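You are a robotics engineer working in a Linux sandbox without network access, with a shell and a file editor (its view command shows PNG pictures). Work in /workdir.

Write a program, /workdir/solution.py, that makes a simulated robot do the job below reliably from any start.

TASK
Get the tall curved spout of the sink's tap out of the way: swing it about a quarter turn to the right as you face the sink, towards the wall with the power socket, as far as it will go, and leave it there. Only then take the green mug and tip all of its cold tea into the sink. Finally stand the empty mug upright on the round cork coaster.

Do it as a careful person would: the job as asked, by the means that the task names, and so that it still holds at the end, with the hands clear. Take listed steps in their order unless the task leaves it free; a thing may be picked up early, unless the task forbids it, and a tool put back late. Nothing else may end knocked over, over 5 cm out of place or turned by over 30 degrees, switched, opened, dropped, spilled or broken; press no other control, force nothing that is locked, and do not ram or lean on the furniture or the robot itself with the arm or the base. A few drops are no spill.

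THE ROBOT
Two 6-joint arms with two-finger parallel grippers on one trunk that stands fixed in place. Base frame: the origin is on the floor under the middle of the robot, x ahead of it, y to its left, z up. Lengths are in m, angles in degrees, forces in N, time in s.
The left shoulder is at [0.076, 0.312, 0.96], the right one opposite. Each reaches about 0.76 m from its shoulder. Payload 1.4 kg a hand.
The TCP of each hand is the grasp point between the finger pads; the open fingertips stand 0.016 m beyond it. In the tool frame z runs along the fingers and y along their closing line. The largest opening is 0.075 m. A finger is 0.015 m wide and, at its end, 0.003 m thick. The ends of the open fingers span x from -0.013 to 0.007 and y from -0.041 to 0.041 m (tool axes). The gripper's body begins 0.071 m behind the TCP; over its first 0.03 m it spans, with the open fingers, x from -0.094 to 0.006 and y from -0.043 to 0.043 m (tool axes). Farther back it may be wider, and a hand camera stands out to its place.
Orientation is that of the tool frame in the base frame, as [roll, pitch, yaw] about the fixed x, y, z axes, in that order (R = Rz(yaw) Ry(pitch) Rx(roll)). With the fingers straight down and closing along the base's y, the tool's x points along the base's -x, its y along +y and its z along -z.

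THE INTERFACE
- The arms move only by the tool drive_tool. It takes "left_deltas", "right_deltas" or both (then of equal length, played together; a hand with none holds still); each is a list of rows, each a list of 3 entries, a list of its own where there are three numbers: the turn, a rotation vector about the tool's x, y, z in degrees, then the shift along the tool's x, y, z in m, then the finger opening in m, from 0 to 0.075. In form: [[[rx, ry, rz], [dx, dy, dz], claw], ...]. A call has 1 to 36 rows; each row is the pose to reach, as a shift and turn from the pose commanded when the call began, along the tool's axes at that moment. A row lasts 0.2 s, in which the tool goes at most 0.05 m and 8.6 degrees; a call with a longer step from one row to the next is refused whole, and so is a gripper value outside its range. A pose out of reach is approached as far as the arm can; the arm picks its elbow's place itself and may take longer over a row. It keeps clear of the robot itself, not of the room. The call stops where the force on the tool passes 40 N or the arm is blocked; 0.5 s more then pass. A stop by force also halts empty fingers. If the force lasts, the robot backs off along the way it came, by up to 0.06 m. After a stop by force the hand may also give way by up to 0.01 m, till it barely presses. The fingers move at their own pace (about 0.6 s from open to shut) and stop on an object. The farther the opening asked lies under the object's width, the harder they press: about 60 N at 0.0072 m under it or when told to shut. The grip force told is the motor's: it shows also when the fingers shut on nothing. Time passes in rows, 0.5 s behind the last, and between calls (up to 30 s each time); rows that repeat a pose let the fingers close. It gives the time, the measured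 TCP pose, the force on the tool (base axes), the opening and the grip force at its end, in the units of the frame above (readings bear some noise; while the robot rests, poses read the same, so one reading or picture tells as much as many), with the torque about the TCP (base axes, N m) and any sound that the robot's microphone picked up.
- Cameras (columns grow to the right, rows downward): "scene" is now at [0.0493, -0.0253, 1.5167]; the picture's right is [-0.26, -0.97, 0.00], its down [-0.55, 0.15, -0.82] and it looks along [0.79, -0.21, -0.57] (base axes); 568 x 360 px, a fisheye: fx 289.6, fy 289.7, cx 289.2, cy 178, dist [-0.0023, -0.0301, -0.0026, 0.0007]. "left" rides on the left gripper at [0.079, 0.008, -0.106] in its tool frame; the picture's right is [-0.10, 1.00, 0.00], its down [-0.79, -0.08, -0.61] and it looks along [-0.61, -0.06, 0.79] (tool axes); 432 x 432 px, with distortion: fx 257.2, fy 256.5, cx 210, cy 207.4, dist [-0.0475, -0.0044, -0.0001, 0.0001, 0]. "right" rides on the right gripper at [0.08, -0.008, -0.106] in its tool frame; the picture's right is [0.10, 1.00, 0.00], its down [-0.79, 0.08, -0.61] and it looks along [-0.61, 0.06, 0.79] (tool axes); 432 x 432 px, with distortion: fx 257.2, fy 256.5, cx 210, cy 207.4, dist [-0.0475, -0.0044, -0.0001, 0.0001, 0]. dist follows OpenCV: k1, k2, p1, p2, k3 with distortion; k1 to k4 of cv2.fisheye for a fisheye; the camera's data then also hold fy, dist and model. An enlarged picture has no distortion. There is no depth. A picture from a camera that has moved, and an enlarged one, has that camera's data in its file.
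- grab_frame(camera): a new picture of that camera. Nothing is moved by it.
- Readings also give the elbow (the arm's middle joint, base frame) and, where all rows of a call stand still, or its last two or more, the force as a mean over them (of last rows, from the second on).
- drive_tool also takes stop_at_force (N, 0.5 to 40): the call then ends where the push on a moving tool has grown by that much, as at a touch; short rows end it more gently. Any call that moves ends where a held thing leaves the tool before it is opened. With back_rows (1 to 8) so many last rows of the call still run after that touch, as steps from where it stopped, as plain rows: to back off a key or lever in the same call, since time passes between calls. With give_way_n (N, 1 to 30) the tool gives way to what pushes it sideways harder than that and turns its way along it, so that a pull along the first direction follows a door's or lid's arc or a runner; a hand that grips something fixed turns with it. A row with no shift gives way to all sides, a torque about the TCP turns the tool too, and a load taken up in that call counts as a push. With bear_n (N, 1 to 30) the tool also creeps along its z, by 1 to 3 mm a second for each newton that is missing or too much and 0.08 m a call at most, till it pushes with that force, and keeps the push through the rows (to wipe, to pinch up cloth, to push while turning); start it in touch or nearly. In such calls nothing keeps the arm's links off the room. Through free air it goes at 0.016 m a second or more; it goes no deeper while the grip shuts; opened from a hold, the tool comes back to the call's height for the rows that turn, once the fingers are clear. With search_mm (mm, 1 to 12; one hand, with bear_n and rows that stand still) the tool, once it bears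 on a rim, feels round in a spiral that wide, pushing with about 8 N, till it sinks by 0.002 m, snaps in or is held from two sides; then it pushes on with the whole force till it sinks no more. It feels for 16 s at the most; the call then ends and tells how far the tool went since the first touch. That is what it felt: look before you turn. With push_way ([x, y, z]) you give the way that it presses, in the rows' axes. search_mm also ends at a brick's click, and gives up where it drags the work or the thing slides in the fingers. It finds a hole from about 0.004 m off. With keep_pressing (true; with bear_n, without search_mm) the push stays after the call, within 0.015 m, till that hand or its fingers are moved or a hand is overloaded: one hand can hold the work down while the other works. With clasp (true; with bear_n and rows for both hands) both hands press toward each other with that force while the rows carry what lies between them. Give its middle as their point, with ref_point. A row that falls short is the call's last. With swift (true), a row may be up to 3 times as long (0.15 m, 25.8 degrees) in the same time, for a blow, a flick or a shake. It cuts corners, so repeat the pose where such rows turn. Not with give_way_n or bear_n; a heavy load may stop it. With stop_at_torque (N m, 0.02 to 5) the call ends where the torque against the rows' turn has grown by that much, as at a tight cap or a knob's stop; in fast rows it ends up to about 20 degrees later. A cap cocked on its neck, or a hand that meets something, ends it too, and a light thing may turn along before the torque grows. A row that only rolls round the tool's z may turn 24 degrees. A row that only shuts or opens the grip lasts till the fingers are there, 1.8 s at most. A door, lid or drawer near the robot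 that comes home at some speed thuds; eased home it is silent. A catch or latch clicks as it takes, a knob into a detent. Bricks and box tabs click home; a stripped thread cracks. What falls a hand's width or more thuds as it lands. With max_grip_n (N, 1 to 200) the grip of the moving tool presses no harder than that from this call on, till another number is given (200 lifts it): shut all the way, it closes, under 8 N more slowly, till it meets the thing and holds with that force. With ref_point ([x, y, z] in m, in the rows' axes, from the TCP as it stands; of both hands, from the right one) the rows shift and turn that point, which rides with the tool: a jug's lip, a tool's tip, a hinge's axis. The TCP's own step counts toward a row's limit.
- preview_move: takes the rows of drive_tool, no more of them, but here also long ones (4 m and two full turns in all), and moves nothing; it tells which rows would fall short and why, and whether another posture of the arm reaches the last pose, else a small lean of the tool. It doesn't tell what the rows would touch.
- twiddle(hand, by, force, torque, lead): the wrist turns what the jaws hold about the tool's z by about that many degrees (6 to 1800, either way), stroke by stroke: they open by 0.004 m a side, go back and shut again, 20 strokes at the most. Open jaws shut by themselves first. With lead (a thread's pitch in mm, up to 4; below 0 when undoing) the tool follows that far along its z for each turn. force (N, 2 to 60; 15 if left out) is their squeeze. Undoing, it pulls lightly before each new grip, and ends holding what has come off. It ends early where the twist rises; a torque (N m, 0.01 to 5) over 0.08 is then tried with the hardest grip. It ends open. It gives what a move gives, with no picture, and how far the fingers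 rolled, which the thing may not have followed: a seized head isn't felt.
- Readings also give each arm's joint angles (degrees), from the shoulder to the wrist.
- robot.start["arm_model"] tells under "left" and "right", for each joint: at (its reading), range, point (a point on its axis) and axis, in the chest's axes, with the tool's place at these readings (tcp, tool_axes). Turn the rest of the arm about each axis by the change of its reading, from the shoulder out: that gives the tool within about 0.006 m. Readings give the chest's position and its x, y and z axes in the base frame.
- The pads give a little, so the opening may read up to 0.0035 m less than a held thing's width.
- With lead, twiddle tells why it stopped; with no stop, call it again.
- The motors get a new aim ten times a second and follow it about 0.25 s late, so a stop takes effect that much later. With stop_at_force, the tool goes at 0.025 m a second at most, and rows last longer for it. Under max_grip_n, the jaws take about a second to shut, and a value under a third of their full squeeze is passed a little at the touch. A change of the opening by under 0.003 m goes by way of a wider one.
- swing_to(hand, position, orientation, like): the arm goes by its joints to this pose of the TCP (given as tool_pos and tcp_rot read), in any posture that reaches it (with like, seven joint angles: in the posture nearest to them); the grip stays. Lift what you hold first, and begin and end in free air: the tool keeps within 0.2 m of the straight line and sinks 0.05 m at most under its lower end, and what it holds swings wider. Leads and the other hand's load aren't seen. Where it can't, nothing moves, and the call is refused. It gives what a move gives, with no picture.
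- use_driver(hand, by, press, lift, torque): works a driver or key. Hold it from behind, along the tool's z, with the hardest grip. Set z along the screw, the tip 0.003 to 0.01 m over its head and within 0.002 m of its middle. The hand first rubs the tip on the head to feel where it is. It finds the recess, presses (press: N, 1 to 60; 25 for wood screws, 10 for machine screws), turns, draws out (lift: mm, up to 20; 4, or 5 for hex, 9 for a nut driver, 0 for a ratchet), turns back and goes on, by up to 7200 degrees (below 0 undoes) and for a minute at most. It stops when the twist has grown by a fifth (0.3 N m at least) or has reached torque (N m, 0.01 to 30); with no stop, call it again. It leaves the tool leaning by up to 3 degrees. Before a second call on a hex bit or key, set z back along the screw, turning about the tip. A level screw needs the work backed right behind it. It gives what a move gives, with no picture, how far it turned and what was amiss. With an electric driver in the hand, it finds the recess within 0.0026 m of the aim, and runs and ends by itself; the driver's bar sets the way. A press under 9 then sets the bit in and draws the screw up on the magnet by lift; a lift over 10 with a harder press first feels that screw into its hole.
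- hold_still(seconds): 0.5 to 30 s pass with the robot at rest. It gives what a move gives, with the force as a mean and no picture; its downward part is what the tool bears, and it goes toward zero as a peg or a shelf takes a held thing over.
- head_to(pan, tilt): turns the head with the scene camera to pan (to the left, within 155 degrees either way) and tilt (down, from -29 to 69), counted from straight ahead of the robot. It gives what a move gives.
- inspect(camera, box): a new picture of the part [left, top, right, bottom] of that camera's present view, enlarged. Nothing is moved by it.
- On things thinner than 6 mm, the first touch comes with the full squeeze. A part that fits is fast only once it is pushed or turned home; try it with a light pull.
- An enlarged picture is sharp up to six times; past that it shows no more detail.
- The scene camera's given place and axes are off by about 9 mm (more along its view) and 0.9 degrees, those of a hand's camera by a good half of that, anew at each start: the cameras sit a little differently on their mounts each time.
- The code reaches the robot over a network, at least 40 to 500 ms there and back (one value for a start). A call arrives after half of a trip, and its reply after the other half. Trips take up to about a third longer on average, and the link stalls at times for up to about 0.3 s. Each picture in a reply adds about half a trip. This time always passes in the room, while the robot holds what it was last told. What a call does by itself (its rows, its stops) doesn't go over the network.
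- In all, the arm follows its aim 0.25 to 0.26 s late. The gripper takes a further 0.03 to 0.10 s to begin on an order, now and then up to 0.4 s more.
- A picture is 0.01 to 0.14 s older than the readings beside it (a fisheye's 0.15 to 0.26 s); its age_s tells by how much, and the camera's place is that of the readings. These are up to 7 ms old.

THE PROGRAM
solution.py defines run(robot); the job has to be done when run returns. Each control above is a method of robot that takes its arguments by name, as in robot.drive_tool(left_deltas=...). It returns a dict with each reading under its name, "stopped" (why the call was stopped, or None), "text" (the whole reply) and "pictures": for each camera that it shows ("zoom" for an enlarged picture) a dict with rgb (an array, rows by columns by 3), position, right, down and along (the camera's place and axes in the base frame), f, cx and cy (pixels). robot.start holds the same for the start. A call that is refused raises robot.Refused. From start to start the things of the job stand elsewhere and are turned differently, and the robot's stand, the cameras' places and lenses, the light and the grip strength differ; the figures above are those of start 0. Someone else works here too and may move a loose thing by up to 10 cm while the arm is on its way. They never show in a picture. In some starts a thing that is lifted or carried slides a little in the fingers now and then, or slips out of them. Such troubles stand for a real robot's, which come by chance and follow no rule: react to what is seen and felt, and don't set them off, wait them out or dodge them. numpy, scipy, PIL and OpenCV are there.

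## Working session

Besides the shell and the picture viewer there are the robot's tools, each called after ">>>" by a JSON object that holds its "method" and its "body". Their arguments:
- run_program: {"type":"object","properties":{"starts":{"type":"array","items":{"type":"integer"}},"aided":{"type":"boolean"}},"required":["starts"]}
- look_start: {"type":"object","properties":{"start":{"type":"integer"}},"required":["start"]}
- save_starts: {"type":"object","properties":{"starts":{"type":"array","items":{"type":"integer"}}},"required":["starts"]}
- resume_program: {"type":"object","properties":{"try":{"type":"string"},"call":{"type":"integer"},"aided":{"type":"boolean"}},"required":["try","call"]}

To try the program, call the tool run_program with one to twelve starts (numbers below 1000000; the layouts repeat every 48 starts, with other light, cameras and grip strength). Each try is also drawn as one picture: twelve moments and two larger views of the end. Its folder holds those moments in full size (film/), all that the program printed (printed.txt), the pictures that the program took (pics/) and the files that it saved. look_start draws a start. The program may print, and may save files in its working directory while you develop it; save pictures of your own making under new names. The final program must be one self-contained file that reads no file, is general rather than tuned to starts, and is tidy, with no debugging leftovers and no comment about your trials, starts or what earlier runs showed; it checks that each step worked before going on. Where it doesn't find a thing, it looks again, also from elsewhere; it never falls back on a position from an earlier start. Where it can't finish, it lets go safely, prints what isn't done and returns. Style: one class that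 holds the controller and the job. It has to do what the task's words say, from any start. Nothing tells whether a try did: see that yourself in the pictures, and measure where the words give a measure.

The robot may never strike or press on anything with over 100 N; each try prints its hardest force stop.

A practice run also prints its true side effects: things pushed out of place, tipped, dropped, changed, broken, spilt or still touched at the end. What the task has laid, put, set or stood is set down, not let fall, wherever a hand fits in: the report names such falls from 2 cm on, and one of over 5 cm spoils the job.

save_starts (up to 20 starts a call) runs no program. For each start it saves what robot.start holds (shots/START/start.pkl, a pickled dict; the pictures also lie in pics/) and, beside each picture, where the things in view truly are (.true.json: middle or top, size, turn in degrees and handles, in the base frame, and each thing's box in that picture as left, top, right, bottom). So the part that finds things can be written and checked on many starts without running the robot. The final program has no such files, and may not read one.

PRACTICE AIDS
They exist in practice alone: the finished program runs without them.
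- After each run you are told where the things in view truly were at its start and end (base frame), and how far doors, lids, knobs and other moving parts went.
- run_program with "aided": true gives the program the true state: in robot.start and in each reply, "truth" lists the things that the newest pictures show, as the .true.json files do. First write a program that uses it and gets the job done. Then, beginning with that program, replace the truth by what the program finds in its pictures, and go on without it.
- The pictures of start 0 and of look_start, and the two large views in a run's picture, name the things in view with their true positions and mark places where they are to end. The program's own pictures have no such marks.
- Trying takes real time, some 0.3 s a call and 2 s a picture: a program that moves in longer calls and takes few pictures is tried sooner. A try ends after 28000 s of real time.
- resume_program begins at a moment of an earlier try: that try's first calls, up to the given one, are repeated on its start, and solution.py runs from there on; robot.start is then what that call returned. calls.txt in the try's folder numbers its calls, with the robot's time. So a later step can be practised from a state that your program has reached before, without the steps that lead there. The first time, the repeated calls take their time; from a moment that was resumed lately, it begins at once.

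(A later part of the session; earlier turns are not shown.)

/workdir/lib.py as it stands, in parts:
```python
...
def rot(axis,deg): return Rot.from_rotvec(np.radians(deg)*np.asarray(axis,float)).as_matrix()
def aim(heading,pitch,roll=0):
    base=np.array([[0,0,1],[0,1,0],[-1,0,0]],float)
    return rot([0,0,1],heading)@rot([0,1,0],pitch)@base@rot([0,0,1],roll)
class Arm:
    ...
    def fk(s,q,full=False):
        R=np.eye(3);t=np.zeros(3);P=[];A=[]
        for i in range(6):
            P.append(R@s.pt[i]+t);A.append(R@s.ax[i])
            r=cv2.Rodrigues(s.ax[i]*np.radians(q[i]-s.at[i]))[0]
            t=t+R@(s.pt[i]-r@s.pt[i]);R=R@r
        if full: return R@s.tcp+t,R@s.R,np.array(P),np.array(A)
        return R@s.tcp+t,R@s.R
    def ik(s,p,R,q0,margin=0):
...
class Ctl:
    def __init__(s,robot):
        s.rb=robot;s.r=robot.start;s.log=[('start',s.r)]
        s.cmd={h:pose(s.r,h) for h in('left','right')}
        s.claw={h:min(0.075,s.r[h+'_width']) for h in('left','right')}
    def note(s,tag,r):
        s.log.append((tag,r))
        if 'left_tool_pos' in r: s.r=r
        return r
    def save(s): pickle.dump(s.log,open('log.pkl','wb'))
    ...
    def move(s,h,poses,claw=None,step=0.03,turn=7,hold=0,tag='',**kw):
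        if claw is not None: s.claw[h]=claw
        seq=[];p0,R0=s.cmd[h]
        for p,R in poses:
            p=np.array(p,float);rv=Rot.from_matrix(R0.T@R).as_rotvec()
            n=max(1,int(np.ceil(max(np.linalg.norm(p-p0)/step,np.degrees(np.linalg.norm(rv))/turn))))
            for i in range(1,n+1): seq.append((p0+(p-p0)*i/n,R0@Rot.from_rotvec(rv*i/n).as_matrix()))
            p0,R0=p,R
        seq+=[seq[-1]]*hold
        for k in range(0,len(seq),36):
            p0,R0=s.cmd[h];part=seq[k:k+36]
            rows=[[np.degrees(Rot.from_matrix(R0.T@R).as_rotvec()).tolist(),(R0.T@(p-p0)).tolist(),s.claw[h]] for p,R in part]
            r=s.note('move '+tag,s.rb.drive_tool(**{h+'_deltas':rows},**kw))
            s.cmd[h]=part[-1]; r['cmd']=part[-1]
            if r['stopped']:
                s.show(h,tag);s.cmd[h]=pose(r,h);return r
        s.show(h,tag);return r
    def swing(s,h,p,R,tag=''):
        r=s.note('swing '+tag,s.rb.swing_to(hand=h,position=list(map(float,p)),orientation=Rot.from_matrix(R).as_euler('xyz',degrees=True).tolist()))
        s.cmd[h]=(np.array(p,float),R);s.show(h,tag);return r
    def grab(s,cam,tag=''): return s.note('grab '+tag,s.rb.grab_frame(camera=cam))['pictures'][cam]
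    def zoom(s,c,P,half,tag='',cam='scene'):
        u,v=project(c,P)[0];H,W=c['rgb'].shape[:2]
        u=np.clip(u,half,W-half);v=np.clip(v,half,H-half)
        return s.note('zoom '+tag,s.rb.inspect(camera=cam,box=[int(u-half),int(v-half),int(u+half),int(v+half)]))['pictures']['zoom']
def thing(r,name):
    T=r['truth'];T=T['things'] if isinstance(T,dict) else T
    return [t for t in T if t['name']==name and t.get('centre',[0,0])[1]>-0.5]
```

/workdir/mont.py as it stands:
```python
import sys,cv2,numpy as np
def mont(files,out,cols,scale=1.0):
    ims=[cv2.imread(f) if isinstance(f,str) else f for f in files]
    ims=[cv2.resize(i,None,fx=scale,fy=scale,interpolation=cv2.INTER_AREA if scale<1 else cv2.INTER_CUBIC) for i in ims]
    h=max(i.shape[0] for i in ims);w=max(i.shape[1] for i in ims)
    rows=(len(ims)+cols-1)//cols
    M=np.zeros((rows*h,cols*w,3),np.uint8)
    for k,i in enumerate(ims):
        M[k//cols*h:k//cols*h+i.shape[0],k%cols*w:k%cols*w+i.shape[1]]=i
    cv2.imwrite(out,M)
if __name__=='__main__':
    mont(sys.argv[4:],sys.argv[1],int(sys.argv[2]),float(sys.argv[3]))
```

>>> {"method": "run_program", "body": {"starts": [8], "aided": true}}

```text
start 8: the program ran to its end; ended at 37 s after 24 calls; force stops 0; side effects: none; picture: runs/005_start8/film.png
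truly, at the start (base frame, m): tap spout middle [0.811, -0.137, 1.182], turned to -30.0 degrees (shut 0.0, open 60.0); mug middle [0.389, 0.208, 0.957], turned -46.0 degrees; sink bowl middle [0.644, -0.176, 0.752], turned -90.0 degrees; coaster top [0.648, 0.154, 0.916], turned -174.0 degrees; kitchen scale tare button middle [0.442, 0.525, 0.929], slid to -0.0 (shut 0.0, open 0.002); sponge middle [0.448, 0.38, 0.926]; kitchen scale middle [0.528, 0.58, 0.919], turned -90.0 degrees; tumbler middle [0.597, 0.37, 0.956], turned -90.0 degrees; tap lever middle [0.878, -0.235, 0.982], turned to -0.0 degrees (shut 0.0, open 40.0); top service counter drawer middle [0.575, 0.493, 0.779], slid to 0.0 (shut 0.0, open 0.475); mug middle [0.488, -0.74, 0.957], turned -120.0 degrees
truly, at the end (base frame, m): tap spout middle [0.839, -0.243, 1.182], turned to 60.0 degrees (shut 0.0, open 60.0); mug middle [0.389, 0.208, 0.957], turned -46.0 degrees; sink bowl middle [0.644, -0.176, 0.752], turned -90.0 degrees; coaster top [0.648, 0.154, 0.916], turned -174.0 degrees; kitchen scale tare button middle [0.442, 0.525, 0.929], slid to -0.0 (shut 0.0, open 0.002); sponge middle [0.448, 0.38, 0.926]; kitchen scale middle [0.528, 0.58, 0.919], turned -90.0 degrees; tumbler middle [0.597, 0.37, 0.956], turned -90.0 degrees; mug middle [0.488, -0.74, 0.957], turned -120.0 degrees
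truly, parts that move: tap spout turns from 0 (shut) to 60 (open) degrees: -30 at the start, -30 to 60 on the way, 60 at the end; kitchen scale tare button slides from 0 (shut) to 2 (open) mm: -0 at the start, -0 to -0 on the way, -0 at the end; tap lever turns from 0 (shut) to 40 (open) degrees: -0 at the start, -0 to -0 on the way, -0 at the end; top service counter drawer slides from 0 (shut) to 475 (open) mm: 0 at the start, 0 to 0 on the way, 0 at the end
7  1.1331] err [-3.5 20.8 -6.9] [-0.6  0.9  3.7] F [3.8, 2.0, 0.2] w 0.0003 q [14.4, 34.2, 0.0, 78.4, -31.7, 89.5, -0.3]  
-5.1
30 t 13.3 p [ 0.729  -0.2456  1.1436] err [-3.6  6.5  3.6] [-0.1 -0.1  1.1] F [-8.8, -0.8, -2.4] w 0.0003 q [5.0, 36.3, 0.0, 73.9, -30.3, 91.3, -0.3]  
29.3
60 t 16.3 p [ 0.8029 -0.3172  1.1446] err [-1.1  6.5  4.6] [-0.1 -0.6  0.6] F [7.3, 0.3, 1.6] w 0.0003 q [-0.9, 62.5, 0.0, 27.1, -10.2, 91.6, -0.4]  
59.2
 t 17.7 p [ 0.8024 -0.3199  1.1444] err [-1.1 11.8  4.4] [-0.3 -0.2  1.2] F [-6.8, 1.6, -0.9] w 0.0003 q [-1.4, 62.5, 0.0, 26.8, -9.5, 90.5, -0.4]  
60.0
 t 19.1 p [ 0.8023 -0.3202  1.1442] err [-0.8 19.5  4.2] [-0.4 -0.1  2.3] F [-7.9, 2.4, -1.8] w 0.0003 q [-1.8, 62.6, 0.0, 26.5, -9.1, 89.1, -0.2]  
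60.0
 t 20.5 p [ 0.8029 -0.3202  1.1444] err [ 0.3 27.5  4.4] [-0.5 -0.5  3.5] F [-1.7, 4.1, -0.2] w 0.0003 q [-2.1, 62.7, 0.0, 26.6, -9.9, 87.6, -0.1]  
60.0
 t 21.9 p [ 0.8029 -0.3203  1.1443] err [ 0.7 35.3  4.3] [-0.7 -0.9  4.5] F [-4.8, 3.8, -2.3] w 0.0003 q [-2.4, 62.6, 0.0, 27.2, -10.7, 86.2, 0.0]  
60.0
 t 26.8 p [ 0.3518 -0.4496  1.1759] err [ 1.8  0.4 -4.1] [ 0.2  0.3 -0.2] F [-0.3, 3.4, -6.0] w 0.0003 q [-28.3, -20.8, 0.0, 93.9, 47.4, 87.3, -1.5]  
60.0
   mug {'centre': [0.389, 0.208, 0.957], 'yaw': -46.0, 'tilt': 0, 'foot_top_z': [0.91, 1.005], 'handles': [[0.426, 0.169, 0.965]]}
 t 28.5 p [0.2392 0.4616 1.1189] err [-97.2 209.9  63.9] [-1.4 20.9 -5.5] F [1.3, -1.0, -1.9] w 0.0452 q [-51.0, -11.4, 0.0, 83.0, 87.5, 66.4, -46.0]  ['left hand out of reach, approached as far as the arm can: row 5 (row 5: joint 4 at its end (1 is at the shoulder); short by 0.012 m and 3.0 degrees)']
 t 31.8 p [0.2565 0.4607 1.0522] err [-119.7  204.8   57.2] [-1.4 20.8 -5.6] F [2.7, 0.8, 1.7] w 0.0452 q [-47.4, -15.7, 0.0, 102.9, 70.4, 67.6, -42.4]  
   mug {'centre': [0.389, 0.208, 0.957], 'yaw': -46.0, 'tilt': 0, 'foot_top_z': [0.91, 1.005], 'handles': [[0.426, 0.169, 0.965]]}
 t 33.6 p [0.2567 0.4612 1.0519] err [-119.5  205.3   56.9] [-1.1 20.7 -5.8] F [2.0, 0.9, 2.5] w 0.0004 q [-47.4, -15.8, 0.0, 103.1, 70.1, 67.6, -42.7]  
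   mug {'centre': [0.389, 0.208, 0.957], 'yaw': -46.0, 'tilt': 0, 'foot_top_z': [0.91, 1.005], 'handles': [[0.426, 0.169, 0.965]]}
 t 36.6 p [0.2865 0.461  1.1363] err [-89.7 205.1  51.3] [-0.6 19.8 -5.9] F [-1.9, -1.0, -4.7] w 0.0004 q [-42.3, -4.6, 0.0, 73.5, 85.9, 69.3, -37.7]  
   mug {'centre': [0.389, 0.208, 0.957], 'yaw': -46.0, 'tilt': 0, 'foot_top_z': [0.91, 1.005], 'handles': [[0.426, 0.169, 0.965]]}
```

```bash
cd /workdir; cat runs/005_start8/calls.txt | sed -n 12,17p; python3 - <<'E'
s=open('/workdir/lib.py').read()
s=s.replace("if r['stopped']:\n","if r['stopped'] or 'out of reach' in r['text']:\n")
s=s.replace("    def swing(","""    def jmove(s,h,p,R,**kw):
        a=s.arm[h];q0=np.array(s.r[h+'_joint angles'])[a.idx]
        q0,_=a.ik(*s.cmd[h],q0);q1,e=a.ik(np.array(p),R,q0)
        if e>1e-3: print('IK miss',e,q1)
        n=int(np.abs(q1-q0).max()/4)+1
        return s.move(h,[a.fk(q0+(q1-q0)*i/n) for i in range(1,n+1)],step=0.045,turn=8,**kw)
    def swing(""")
s=s.replace("        s.cmd={h:pose","        st=s.r if 'arm_model' in s.r else pickle.load(open('/workdir/shots/0/start.pkl','rb'))\n        s.arm={h:Arm(st,h) for h in('left','right')}\n        s.cmd={h:pose")
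s+='''
Z=np.array([0,0,1.])
def u(a): return np.array([np.cos(np.radians(a)),np.sin(np.radians(a)),0])
def head(v): return np.degrees(np.arctan2(v[1],v[0]))
'''
open('/workdir/lib.py','w').write(s)
E
cat > solution.py <<'E'
import sys; sys.path.insert(0,'/workdir')
from lib import *
def run(robot):
    c=Ctl(robot)
    def mug(): 
        m=thing(c.r,'mug')[0]; print('   mug',{k:v for k,v in m.items() if k not in('name','box','size')}); return m
    try:
        c.note('head',robot.head_to(pan=0,tilt=40))
        sc=c.grab('scene')
        m=mug(); ax=np.array(m['centre'])-0.019*u(m['yaw']); ax[2]=1.005
        sh=np.array([0.06,0.3,0]); h=head(ax-sh)+10; th=38
        g=ax+0.034*u(h+90)+0.004*u(h)-0.010*Z; R=aim(h,th)
        c.jmove('left',[0.3,0.42,1.15],aim(20,45))
        c.jmove('left',g+0.06*Z-0.04*u(h),R,claw=0.045,hold=2)
        c.grab('left'); c.zoom(sc,ax,45)
        c.move('left',[(g+0.03*Z,R),(g,R)],step=0.01,hold=2); mug()
        c.grab('left'); c.zoom(sc,ax,45)
        c.move('left',[(g,R)],claw=0,hold=3); mug()
        c.move('left',[(g+0.09*Z,R)],step=0.01,hold=2); mug()
        c.grab('left'); c.zoom(sc,ax+0.09*Z,45)
    finally: c.save()
E
```

```text
12 21.9 s inspect
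13 26.8 s drive_tool
14 26.9 s inspect
15 28.5 s drive_tool
16 28.6 s grab_frame
17 28.7 s inspect
```

>>> {"method": "resume_program", "body": {"try": "005_start8", "call": 14, "aided": true}}

```text
start 8: the program ran to its end; ended at 42 s after 13 calls; force stops 0; side effects: mug green is still touched; picture: runs/006_start8/film.png
truly, at the start (base frame, m): tap spout middle [0.811, -0.137, 1.182], turned to -30.0 degrees (shut 0.0, open 60.0); mug middle [0.389, 0.208, 0.957], turned -46.0 degrees; sink bowl middle [0.644, -0.176, 0.752], turned -90.0 degrees; coaster top [0.648, 0.154, 0.916], turned -174.0 degrees; kitchen scale tare button middle [0.442, 0.525, 0.929], slid to -0.0 (shut 0.0, open 0.002); sponge middle [0.448, 0.38, 0.926]; kitchen scale middle [0.528, 0.58, 0.919], turned -90.0 degrees; tumbler middle [0.597, 0.37, 0.956], turned -90.0 degrees; tap lever middle [0.878, -0.235, 0.982], turned to -0.0 degrees (shut 0.0, open 40.0); top service counter drawer middle [0.575, 0.493, 0.779], slid to 0.0 (shut 0.0, open 0.475); mug middle [0.488, -0.74, 0.957], turned -120.0 degrees
truly, at the end (base frame, m): tap spout middle [0.839, -0.243, 1.182], turned to 60.0 degrees (shut 0.0, open 60.0); mug middle [0.374, 0.212, 1.021], turned -48.0 degrees; sink bowl middle [0.644, -0.176, 0.752], turned -90.0 degrees; coaster top [0.648, 0.154, 0.916], turned -174.0 degrees; sponge middle [0.448, 0.38, 0.926]; tumbler middle [0.597, 0.37, 0.956], turned -90.0 degrees; coaster middle [0.648, 0.154, 0.913], turned -174.0 degrees; kitchen scale middle [0.528, 0.58, 0.919], turned -90.0 degrees; mug middle [0.488, -0.74, 0.957], turned -120.0 degrees; top service counter drawer middle [0.575, 0.493, 0.779], slid to 0.0 (shut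 0.0, open 0.475)
truly, parts that move: tap spout turns from 0 (shut) to 60 (open) degrees: -30 at the start, -30 to 60 on the way, 60 at the end; kitchen scale tare button slides from 0 (shut) to 2 (open) mm: -0 at the start, -0 to -0 on the way, -0 at the end; tap lever turns from 0 (shut) to 40 (open) degrees: -0 at the start, -0 to -0 on the way, -0 at the end; top service counter drawer slides from 0 (shut) to 475 (open) mm: 0 at the start, 0 to 0 on the way, 0 at the end
   mug {'centre': [0.389, 0.208, 0.957], 'yaw': -46.0, 'tilt': 0, 'foot_top_z': [0.91, 1.005], 'handles': [[0.426, 0.169, 0.965]]}
 t 30.3 p [0.2975 0.4216 1.1464] err [-2.5  1.6 -3.6] [-0.3  1.   0.3] F [0.1, 1.0, -0.2] w 0.0752 q [-30.2, -21.0, 0.0, 90.0, 67.4, 83.2, -7.2]  
 t 33.5 p [0.3415 0.2582 1.0553] err [-0.7  0.1  0.3] [-0.1  0.3 -0.1] F [1.9, 0.7, 3.5] w 0.0449 q [10.7, -32.5, 0.0, 123.4, 37.7, 95.1, 4.3]  
 t 36.6 p [0.3817 0.2554 0.9979] err [-0.4  0.1  2.9] [-0.1 -0.2  0.4] F [0.7, -0.6, 2.5] w 0.0449 q [9.8, -24.4, 0.0, 132.7, 19.6, 94.9, 4.0]  
   mug {'centre': [0.389, 0.208, 0.957], 'yaw': -46.0, 'tilt': 0, 'foot_top_z': [0.91, 1.005], 'handles': [[0.426, 0.169, 0.965]]}
 t 38.5 p [0.3821 0.255  0.9972] err [-0.  -0.3  2.2] [-0.2 -0.2  0.2] F [-1.8, -0.6, 1.2] w 0.0088 q [9.8, -24.3, 0.0, 133.0, 19.3, 94.7, 3.9]  
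   mug {'centre': [0.388, 0.207, 0.958], 'yaw': -48.0, 'tilt': 1, 'foot_top_z': [0.91, 1.006], 'handles': [[0.424, 0.167, 0.966]]}
 t 41.5 p [0.3711 0.2573 1.0639] err [-11.    2.  -21.1] [ 1.   4.5 -0.1] F [-1.8, 0.1, -6.9] w 0.0084 q [9.8, -22.0, 0.0, 113.2, 41.5, 94.6, 3.4]  
   mug {'centre': [0.374, 0.212, 1.021], 'yaw': -48.0, 'tilt': 5, 'foot_top_z': [0.969, 1.073], 'handles': [[0.41, 0.172, 1.024]]}
```

```bash
cd /workdir; python3 mont.py v/a.png 3 0.85 $(ls runs/006_start8/pics/*zoom*.png | tail -3) $(ls runs/006_start8/pics/*left.png | tail -3); tail -3 runs/006_start8/calls.txt
```

```text
25 41.5 s drive_tool
26 41.5 s grab_frame
27 41.7 s inspect
```

View /workdir/v/a.png

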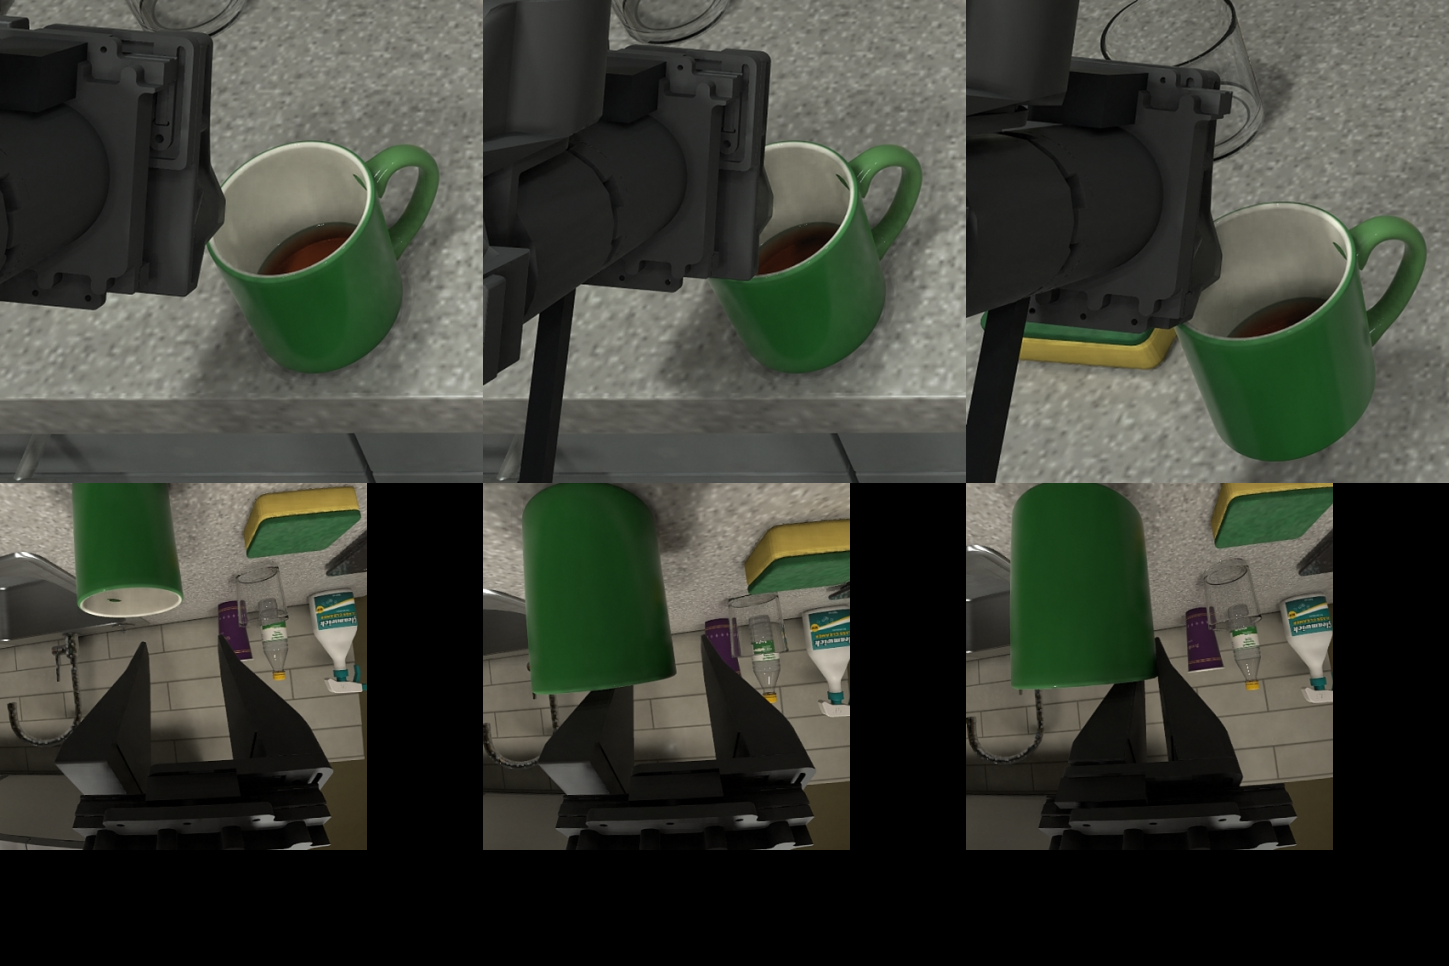

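```bash
cd /workdir; python3 - <<'E'
import sys; sys.path.insert(0,'/workdir')
from lib import *
np.set_printoptions(precision=3,suppress=True,linewidth=200)
a=Arm(pickle.load(open('shots/0/start.pkl','rb')),'left')
sh=np.array([0.06,0.3,0])
for lip in ([0.62,-0.07,1.0],[0.58,-0.16,1.0]):
 for th in (25,40):
  for dh,al in ((0,0),(20,0),(-20,0),(0,20),(0,-20),(20,20)):
    lip=np.array(lip);h=head(lip-sh)+dh+4
    q=np.array([20,20,80,30,90,0.]);out=[]
    for ph in range(0,131,5):
        T=rot(u(h+al),ph);R=T@aim(h,th)
        p=lip+T@(0.039*u(h+al+90)+0.034*u(h+90)-0.01*Z)
        q,e=a.ik(p,R,q)
        if ph in(0,50,130):
            _,_,P,_=a.fk(q,True)
            out.append(f"{ph}: e{e*1000:.0f}"+(f" {q.round(0)} wz{P[3:,2]}" if ph==130 else ''))
    print(lip[:2],th,dh,al,*out)
E
```

```text
[ 0.62 -0.07] 25 0 0 0: e0 50: e0 130: e75 [  47.   67.   60.  -56.  126. -118.] wz[0.966 1.028 1.   ]
[ 0.62 -0.07] 25 20 0 0: e0 50: e1 130: e113 [  49.   86.   21.  -43.  145. -118.] wz[0.961 1.029 1.002]
[ 0.62 -0.07] 25 -20 0 0: e2 50: e680 130: e673 [  49.  118.    2.   88.  133. -118.] wz[0.766 0.682 0.678]
[ 0.62 -0.07] 25 0 20 0: e0 50: e22 130: e87 [  50.   80.   21.  -16.  158. -118.] wz[1.014 1.059 1.021]
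[ 0.62 -0.07] 25 0 -20 0: e0 50: e0 130: e15 [  39.   64.   79.  -83.   88. -118.] wz[0.918 0.989 0.973]
[ 0.62 -0.07] 25 20 20 0: e0 50: e46 130: e127 [  49.   86.   10.  -12.  172. -118.] wz[1.01  1.056 1.017]
[ 0.62 -0.07] 40 0 0 0: e18 50: e20 130: e111 [  49.   91.   18.  -53.  135. -118.] wz[0.932 1.006 0.988]
[ 0.62 -0.07] 40 20 0 0: e7 50: e47 130: e166 [  49.   89.   21.  -60.  150. -118.] wz[0.939 1.017 0.998]
[ 0.62 -0.07] 40 -20 0 0: e43 50: e3 130: e628 [  53.  118.    2.   88.  160. -118.] wz[0.766 0.682 0.69 ]
[ 0.62 -0.07] 40 0 20 0: e9 50: e64 130: e162 [  50.   85.   20.  -39.  165. -118.] wz[0.978 1.044 1.011]
[ 0.62 -0.07] 40 0 -20 0: e27 50: e631 130: e709 [  51.  118.    2.   88.  143. -118.] wz[0.766 0.682 0.682]
[ 0.62 -0.07] 40 20 20 0: e0 50: e92 130: e164 [  48.   80.   24.  -19.  178. -115.] wz[1.01  1.056 1.017]
[ 0.58 -0.16] 25 0 0 0: e0 50: e0 130: e74 [  55.   74.   44.  -48.  125. -118.] wz[0.966 1.028 1.   ]
[ 0.58 -0.16] 25 20 0 0: e0 50: e17 130: e110 [  57.   87.   19.  -39.  143. -118.] wz[0.966 1.031 1.003]
[ 0.58 -0.16] 25 -20 0 0: e18 50: e692 130: e683 [  57.  118.    2.   88.  132. -118.] wz[0.766 0.682 0.677]
[ 0.58 -0.16] 25 0 20 0: e0 50: e37 130: e97 [  57.   82.   18.  -13.  156. -118.] wz[1.014 1.058 1.019]
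[ 0.58 -0.16] 25 0 -20 0: e0 50: e0 130: e15 [  47.   69.   68.  -78.   88. -118.] wz[0.918 0.989 0.973]
[ 0.58 -0.16] 25 20 20 0: e0 50: e61 130: e146 [  56.   81.   20.  -16.  171. -118.] wz[1.009 1.055 1.016]
[ 0.58 -0.16] 40 0 0 0: e34 50: e35 130: e107 [  56.   90.   20.  -52.  134. -118.] wz[0.936 1.009 0.99 ]
[ 0.58 -0.16] 40 20 0 0: e22 50: e62 130: e164 [  57.   89.   20.  -56.  149. -118.] wz[0.944 1.02  0.999]
[ 0.58 -0.16] 40 -20 0 0: e58 50: e20 130: e638 [  60.  118.    2.   88.  159. -118.] wz[0.766 0.682 0.689]
[ 0.58 -0.16] 40 0 20 0: e25 50: e79 130: e164 [  57.   85.   20.  -36.  163. -118.] wz[0.98  1.044 1.01 ]
[ 0.58 -0.16] 40 0 -20 0: e43 50: e49 130: e720 [  58.  118.    2.   88.  141. -118.] wz[0.766 0.682 0.681]
[ 0.58 -0.16] 40 20 20 0: e15 50: e108 130: e181 [  56.   81.   21.  -19.  178. -116.] wz[1.007 1.055 1.016]
```

```bash
cd /workdir; cat >> lib.py <<'E'
def pour_path(a,q,th,lip,tilts,al=0,rise=0.07):
    Rg=aim(0,th); up=Rg.T@Z; rimc=Rg.T@np.array([-0.004,-0.034,0.01]); side=Rg.T@u(-90+al)
    out=[]
    for ph in tilts:
        g=-up*np.cos(np.radians(ph))+side*np.sin(np.radians(ph)); q0=q.copy()
        tgt=lip+Z*rise*max(0,1-ph/70)
        def res(q):
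            p,R,P,_=a.fk(q,True)
            return np.r_[(p+R@(rimc+0.039*side)-tgt)*[100,100,200],(R@g+Z)*10,((R@up)[2]-np.cos(np.radians(ph)))*50,(q-q0)*0.005,(q[4]-90)*0.02,np.minimum(0,P[3:,2]-1.02)*400]
        lo=a.rng[:,0]+4;lo[2]=20
        q=least_squares(res,np.clip(q,lo+.01,a.rng[:,1]-4.01),bounds=(lo,a.rng[:,1]-4)).x
        p,R,P,_=a.fk(q,True)
        out.append((q,p+R@(rimc+0.039*side),np.degrees(np.arccos((R@up)[2])),np.degrees(np.arccos(min(1,-(R@g)[2]))),head(R@up),P[3:,2]))
    return out
E
python3 - <<'E'
import sys; sys.path.insert(0,'/workdir')
from lib import *
np.set_printoptions(precision=3,suppress=True,linewidth=200)
a=Arm(pickle.load(open('shots/0/start.pkl','rb')),'left')
for lip in ([0.60,-0.06,1.0],[0.58,-0.15,1.0]):
 for th in (25,40):
   print(lip,th)
   for o in pour_path(a,np.array([20,20,80,30,90,0.]),th,np.array(lip),range(0,126,5))[::5]:
       print('  ',o[0].round(0),o[1],round(o[2]),round(o[3]),round(o[4]),o[5])
E
```

```text
[0.6, -0.06, 1.0] 25
   [28. 43. 50. 22. 91.  1.] [ 0.6  -0.06  1.07] 0 0 134 [1.201 1.206 1.155]
   [ 29.  46.  46.  21.  90. -27.] [ 0.6   -0.06   1.045] 25 0 -130 [1.195 1.203 1.153]
   [ 32.  41.  62.   3.  90. -53.] [ 0.6  -0.06  1.02] 50 0 -142 [1.16  1.178 1.131]
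   [ 35.  38.  81. -22.  90. -76.] [ 0.6  -0.06  1.  ] 75 0 -150 [1.105 1.136 1.093]
   [ 38.  39.  92. -45.  90. -99.] [ 0.6  -0.06  1.  ] 100 0 -153 [1.049 1.094 1.057]
   [  22.   49.   83.  -53.   20. -114.] [ 0.6   -0.06   1.006] 123 10 150 [1.018 1.072 1.036]
[0.6, -0.06, 1.0] 40
   [ 31.  55.  20.  52. 107.  15.] [ 0.597 -0.058  1.069] 5 5 147 [1.233 1.22  1.168]
   [ 32.  57.  20.  43. 103. -20.] [ 0.596 -0.057  1.044] 25 7 -140 [1.217 1.214 1.163]
   [ 33.  53.  34.  27.  90. -57.] [ 0.6  -0.06  1.02] 50 0 -156 [1.191 1.196 1.145]
   [ 36.  39.  76. -15.  90. -78.] [ 0.6  -0.06  1.  ] 75 0 -165 [1.117 1.143 1.099]
   [ 38.  40.  93. -49.  90. -98.] [ 0.6  -0.06  1.  ] 100 0 -167 [1.041 1.088 1.053]
   [  25.   45.   90.  -58.   33. -114.] [ 0.6   -0.06   1.015] 121 16 144 [1.016 1.071 1.037]
[0.58, -0.15, 1.0] 25
   [ 37.  59.  21.  35. 100.   5.] [ 0.58 -0.15  1.07] 1 1 135 [1.199 1.204 1.153]
   [ 39.  61.  20.  30. 101. -23.] [ 0.579 -0.149  1.045] 25 2 -133 [1.187 1.198 1.149]
   [ 40.  56.  36.  14.  90. -53.] [ 0.58 -0.15  1.02] 50 0 -149 [1.161 1.179 1.131]
   [ 42.  48.  64. -15.  90. -76.] [ 0.58 -0.15  1.  ] 75 0 -157 [1.105 1.136 1.093]
   [ 45.  47.  78. -39.  90. -99.] [ 0.58 -0.15  1.  ] 100 0 -159 [1.049 1.094 1.057]
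   [  30.   58.   66.  -45.   20. -114.] [ 0.58  -0.15   1.006] 123 10 142 [1.018 1.072 1.036]
[0.58, -0.15, 1.0] 40
   [ 39.  58.  20.  44. 110.  18.] [ 0.571 -0.142  1.068] 12 12 142 [1.211 1.206 1.155]
   [ 40.  60.  20.  34. 106. -16.] [ 0.572 -0.143  1.044] 26 15 -159 [1.194 1.2   1.15 ]
   [ 41.  63.  20.  26.  94. -52.] [ 0.576 -0.146  1.019] 50 6 -163 [1.172 1.185 1.136]
   [ 43.  50.  58.  -8.  90. -78.] [ 0.58 -0.15  1.  ] 75 0 -172 [1.117 1.143 1.099]
   [ 45.  48.  78. -43.  90. -98.] [ 0.58 -0.15  1.  ] 100 0 -174 [1.041 1.088 1.053]
   [  33.   53.   75.  -51.   33. -114.] [ 0.58  -0.15   1.015] 121 16 137 [1.016 1.071 1.037]
```

```bash
cd /workdir; cat > solution.py <<'E'
import sys; sys.path.insert(0,'/workdir')
from lib import *
def run(robot):
    c=Ctl(robot)
    def mug(): 
        m=thing(c.r,'mug')[0]; print('   mug',{k:v for k,v in m.items() if k not in('name','box','size','handles')}); return m
    try:
        L=pickle.load(open('/workdir/runs/006_start8/log.pkl','rb'))
        c.cmd['left']=[r['cmd'] for t,r in L if 'cmd' in r][-1]; c.claw['left']=0
        sc=c.grab('scene'); a=c.arm['left']
        lip=np.array([0.61,-0.07,1.02])
        path=pour_path(a,np.array([20,20,80,30,90,0.]),38,lip,range(0,116,5))
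        P=[a.fk(o[0]) for o in path]
        c.move('left',[P[0]],step=0.02,hold=2); mug()
        k0=0
        for k in (10,13,16,19,23):
            c.move('left',P[k0+1:k+1],turn=4,tag=str(5*k)); k0=k; mug()
            c.zoom(sc,lip-0.03*Z,60)
        c.note('h',robot.hold_still(seconds=2)); c.zoom(sc,lip-0.03*Z,60)
        c.move('left',P[23:9:-1],turn=7); mug(); c.zoom(sc,lip,45); c.grab('left')
        c.move('left',P[9::-1],turn=7); mug(); c.grab('left')
    finally: c.save()
E
```

```text
(no output)
```

>>> {"method": "resume_program", "body": {"try": "006_start8", "call": 25, "aided": true}}

```text
start 8: the program ran to its end; ended at 71 s after 19 calls; force stops 0; side effects: mug green is still touched; picture: runs/007_start8/film.png
truly, at the start (base frame, m): tap spout middle [0.811, -0.137, 1.182], turned to -30.0 degrees (shut 0.0, open 60.0); mug middle [0.389, 0.208, 0.957], turned -46.0 degrees; sink bowl middle [0.644, -0.176, 0.752], turned -90.0 degrees; coaster top [0.648, 0.154, 0.916], turned -174.0 degrees; kitchen scale tare button middle [0.442, 0.525, 0.929], slid to -0.0 (shut 0.0, open 0.002); sponge middle [0.448, 0.38, 0.926]; kitchen scale middle [0.528, 0.58, 0.919], turned -90.0 degrees; tumbler middle [0.597, 0.37, 0.956], turned -90.0 degrees; tap lever middle [0.878, -0.235, 0.982], turned to -0.0 degrees (shut 0.0, open 40.0); top service counter drawer middle [0.575, 0.493, 0.779], slid to 0.0 (shut 0.0, open 0.475); mug middle [0.488, -0.74, 0.957], turned -120.0 degrees
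truly, at the end (base frame, m): tap spout middle [0.839, -0.243, 1.182], turned to 60.0 degrees (shut 0.0, open 60.0); mug middle [0.623, -0.046, 0.991], turned -49.0 degrees; sink bowl middle [0.644, -0.176, 0.752], turned -90.0 degrees; coaster middle [0.648, 0.154, 0.913], turned -174.0 degrees; sink stopper middle [0.872, 0.014, 0.926], turned -90.0 degrees; tap lever middle [0.878, -0.235, 0.982], turned to -0.0 degrees (shut 0.0, open 40.0); tumbler middle [0.597, 0.37, 0.956], turned -90.0 degrees; mug middle [0.488, -0.74, 0.957], turned -120.0 degrees; clean paper cup middle [0.808, 0.34, 0.987], turned -110.0 degrees; sponge middle [0.448, 0.38, 0.926]
truly, parts that move: tap spout turns from 0 (shut) to 60 (open) degrees: -30 at the start, -30 to 60 on the way, 60 at the end; kitchen scale tare button slides from 0 (shut) to 2 (open) mm: -0 at the start, -0 to -0 on the way, -0 at the end; tap lever turns from 0 (shut) to 40 (open) degrees: -0 at the start, -0 to -0 on the way, -0 at the end; top service counter drawer slides from 0 (shut) to 475 (open) mm: 0 at the start, 0 to 0 on the way, 0 at the end
 t 46.9 p [0.6121 0.0106 1.045 ] err [ -7.4   6.  -30.2] [ 3.2  4.7 -0.6] F [-5.3, 4.2, -6.1] w 0.0078 q [31.5, 54.0, 0.0, 24.4, 49.3, 108.3, 14.7]  
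   mug {'centre': [0.62, -0.036, 1.0], 'yaw': -51.0, 'tilt': 6, 'foot_top_z': [0.946, 1.053]}
50 t 51.5 p [ 0.6523 -0.0395  1.0453] err [ -5.2   5.3 -44.1] [3.  6.6 0.5] F [-7.6, 5.7, -5.5] w 0.0078 q [33.3, 60.6, 0.0, 21.5, 36.5, 92.1, -53.2]  
   mug {'centre': [0.654, -0.048, 0.977], 'yaw': -96.0, 'tilt': 48, 'foot_top_z': [0.894, 1.059]}
65 t 53.4 p [ 0.6453 -0.0558  1.0234] err [ -3.6   4.4 -63.5] [3.9 8.5 0.4] F [15.3, -11.5, -1.2] w 0.0071 q [34.7, 49.0, 0.0, 53.9, 11.4, 89.8, -68.2]  
   mug {'centre': [0.658, -0.063, 0.952], 'yaw': -100.0, 'tilt': 59, 'foot_top_z': [0.869, 1.035]}
80 t 55.3 p [ 0.6319 -0.0648  1.0226] err [ -0.9   2.8 -67.6] [4.5 9.  0.3] F [8.7, -4.6, -3.7] w 0.0071 q [36.1, 43.6, 0.0, 72.8, -10.2, 89.8, -80.4]  
   mug {'centre': [0.658, -0.069, 0.956], 'yaw': -96.0, 'tilt': 73, 'foot_top_z': [0.876, 1.035]}
95 t 57.2 p [ 0.619  -0.0727  1.0337] err [  4.5   0.3 -59.9] [4.2 8.2 0.3] F [2.6, -0.8, -4.0] w 0.0071 q [37.5, 42.6, 0.0, 83.9, -30.5, 90.1, -92.3]  
   mug {'centre': [0.659, -0.077, 0.976], 'yaw': -85.0, 'tilt': 88, 'foot_top_z': [0.906, 1.046]}
115 t 59.5 p [ 0.5977 -0.0821  1.055 ] err [  6.8   0.  -35.8] [2.9 6.3 0.1] F [-1.0, 0.4, -1.2] w 0.007 q [39.0, 45.2, 0.0, 90.5, -52.3, 90.1, -109.6]  
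   mug {'centre': [0.654, -0.084, 1.015], 'yaw': -64.0, 'tilt': 109, 'foot_top_z': [0.934, 1.096]}
 t 66.0 p [ 0.6504 -0.0465  1.0584] err [ -7.1  -1.7 -31. ] [ 2.2  4.4 -0.8] F [-10.0, 6.1, -5.9] w 0.0071 q [33.8, 58.4, 0.0, 24.6, 33.5, 91.7, -54.1]  
   mug {'centre': [0.654, -0.066, 0.991], 'yaw': -96.0, 'tilt': 48, 'foot_top_z': [0.911, 1.072]}
 t 70.4 p [0.6126 0.0042 1.0365] err [ -6.9  -0.4 -38.7] [ 3.4  5.1 -1.3] F [6.6, -3.7, -0.8] w 0.007 q [31.9, 55.4, 0.0, 23.6, 49.1, 108.0, 14.6]  
   mug {'centre': [0.623, -0.047, 0.991], 'yaw': -49.0, 'tilt': 9, 'foot_top_z': [0.933, 1.049]}
```

```bash
cd /workdir; python3 mont.py v/a.png 4 0.65 $(ls runs/007_start8/pics/*zoom*.png | tail -7) $(ls runs/007_start8/pics/*left.png | tail -1)
```

```text
(no output)
```

View /workdir/v/a.png

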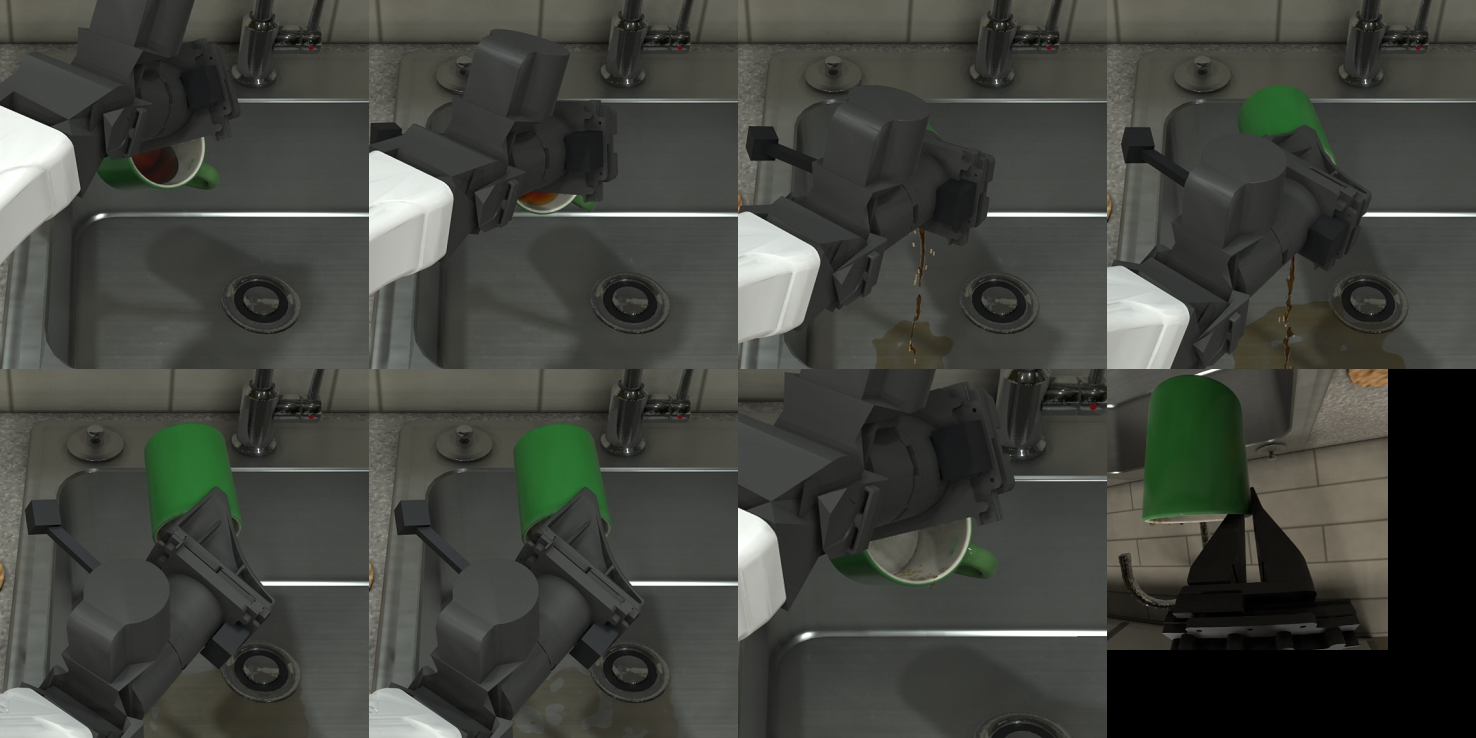

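```bash
cd /workdir; python3 - <<'E'
import sys; sys.path.insert(0,'/workdir')
from lib import *
np.set_printoptions(precision=2,suppress=True,linewidth=200)
st=pickle.load(open('shots/0/start.pkl','rb'))
for run,h in (('005','right'),('006','left'),('007','left')):
  a=Arm(st,h)
  for t,r in pickle.load(open(f'runs/{run}_start8/log.pkl','rb'))[:15 if h=='right' else 99]:
    if 'cmd' in r:
        q=np.array(r[h+'_joint angles'])[a.idx];qc,e=a.ik(*r['cmd'],q)
        p,R,P,A=a.fk(q,True)
        com=np.array(thing(r,'mug')[0]['centre'])
        tau=np.einsum('ij,ij->i',A,np.cross(com-P,-Z))
        print(run,q-qc,tau if h=='left' else '', r[h+'_grasp_force'])
E
```

```text
005 [ 0.2   0.72 -0.59  0.47  0.31  0.01]  0.0
005 [ 0.3  -0.75  0.35 -0.34  0.41 -0.02]  43.6
005 [ 1.1   0.44 -0.24  0.72 -2.6   0.07]  43.4
005 [ 0.39 -0.84  0.69  0.07 -0.74  0.06]  43.6
005 [ 0.49 -0.65  0.78 -0.71 -0.19 -0.08]  43.6
005 [ 0.79 -0.47  0.12  0.16 -0.51 -0.22]  43.0
005 [ 1.19 -0.27 -0.36  0.65 -1.12 -0.16]  43.1
005 [ 1.69 -0.15 -0.32 -0.11 -1.83 -0.2 ]  42.8
005 [ 2.19 -0.43  0.64 -1.1  -2.44 -0.24]  43.3
005 [ 0.41  0.23  0.61 -0.38  0.5   0.36]  43.5
006 [-0.43  0.21  0.2   0.57  0.1  -0.26] [ 0.    0.22  0.31  0.11  0.18 -0.16] 0.0
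006 [-0.26  0.18 -0.3   0.51 -0.43 -0.04] [ 0.    0.32  0.46  0.22  0.02 -0.04] 0.0
006 [ 0.11 -0.25 -0.48  0.48  0.36  0.44] [ 0.    0.32  0.43  0.18  0.02 -0.04] 0.1
006 [ 0.11 -0.16 -0.17  0.19  0.16  0.34] [ 0.    0.32  0.43  0.18  0.02 -0.04] 56.7
006 [ 0.11  0.46  1.62  2.48  0.06 -0.16] [ 0.    0.3   0.4   0.16  0.02 -0.03] 57.0
007 [-0.14  0.42  2.51  2.57 -0.41 -0.7 ] [ 0.    0.63  0.42  0.19 -0.   -0.04] 57.2
007 [-0.23  2.39 -0.41  5.18 -0.33  1.21] [ 0.    0.67  0.44  0.2  -0.02  0.03] 57.5
007 [-0.21  3.14  0.58  5.47 -0.36  1.59] [ 0.    0.68  0.48  0.23 -0.02  0.04] 57.3
007 [-0.28  3.11  0.61  6.34 -0.3   1.68] [ 0.    0.68  0.5   0.25 -0.02  0.05] 56.6
007 [-0.2   2.72  0.3   6.05  0.04  1.65] [ 0.    0.68  0.51  0.27 -0.01  0.06] 56.8
007 [-0.32  0.62  0.69  5.43  0.15  1.7 ] [0.   0.68 0.5  0.28 0.01 0.07] 57.0
007 [ 0.27  0.19  2.7   2.17 -0.73  0.31] [ 0.    0.68  0.45  0.22 -0.01  0.02] 57.0
007 [ 0.26  1.84  1.67  2.39 -0.71 -0.8 ] [ 0.    0.64  0.42  0.19 -0.   -0.04] 57.6
```

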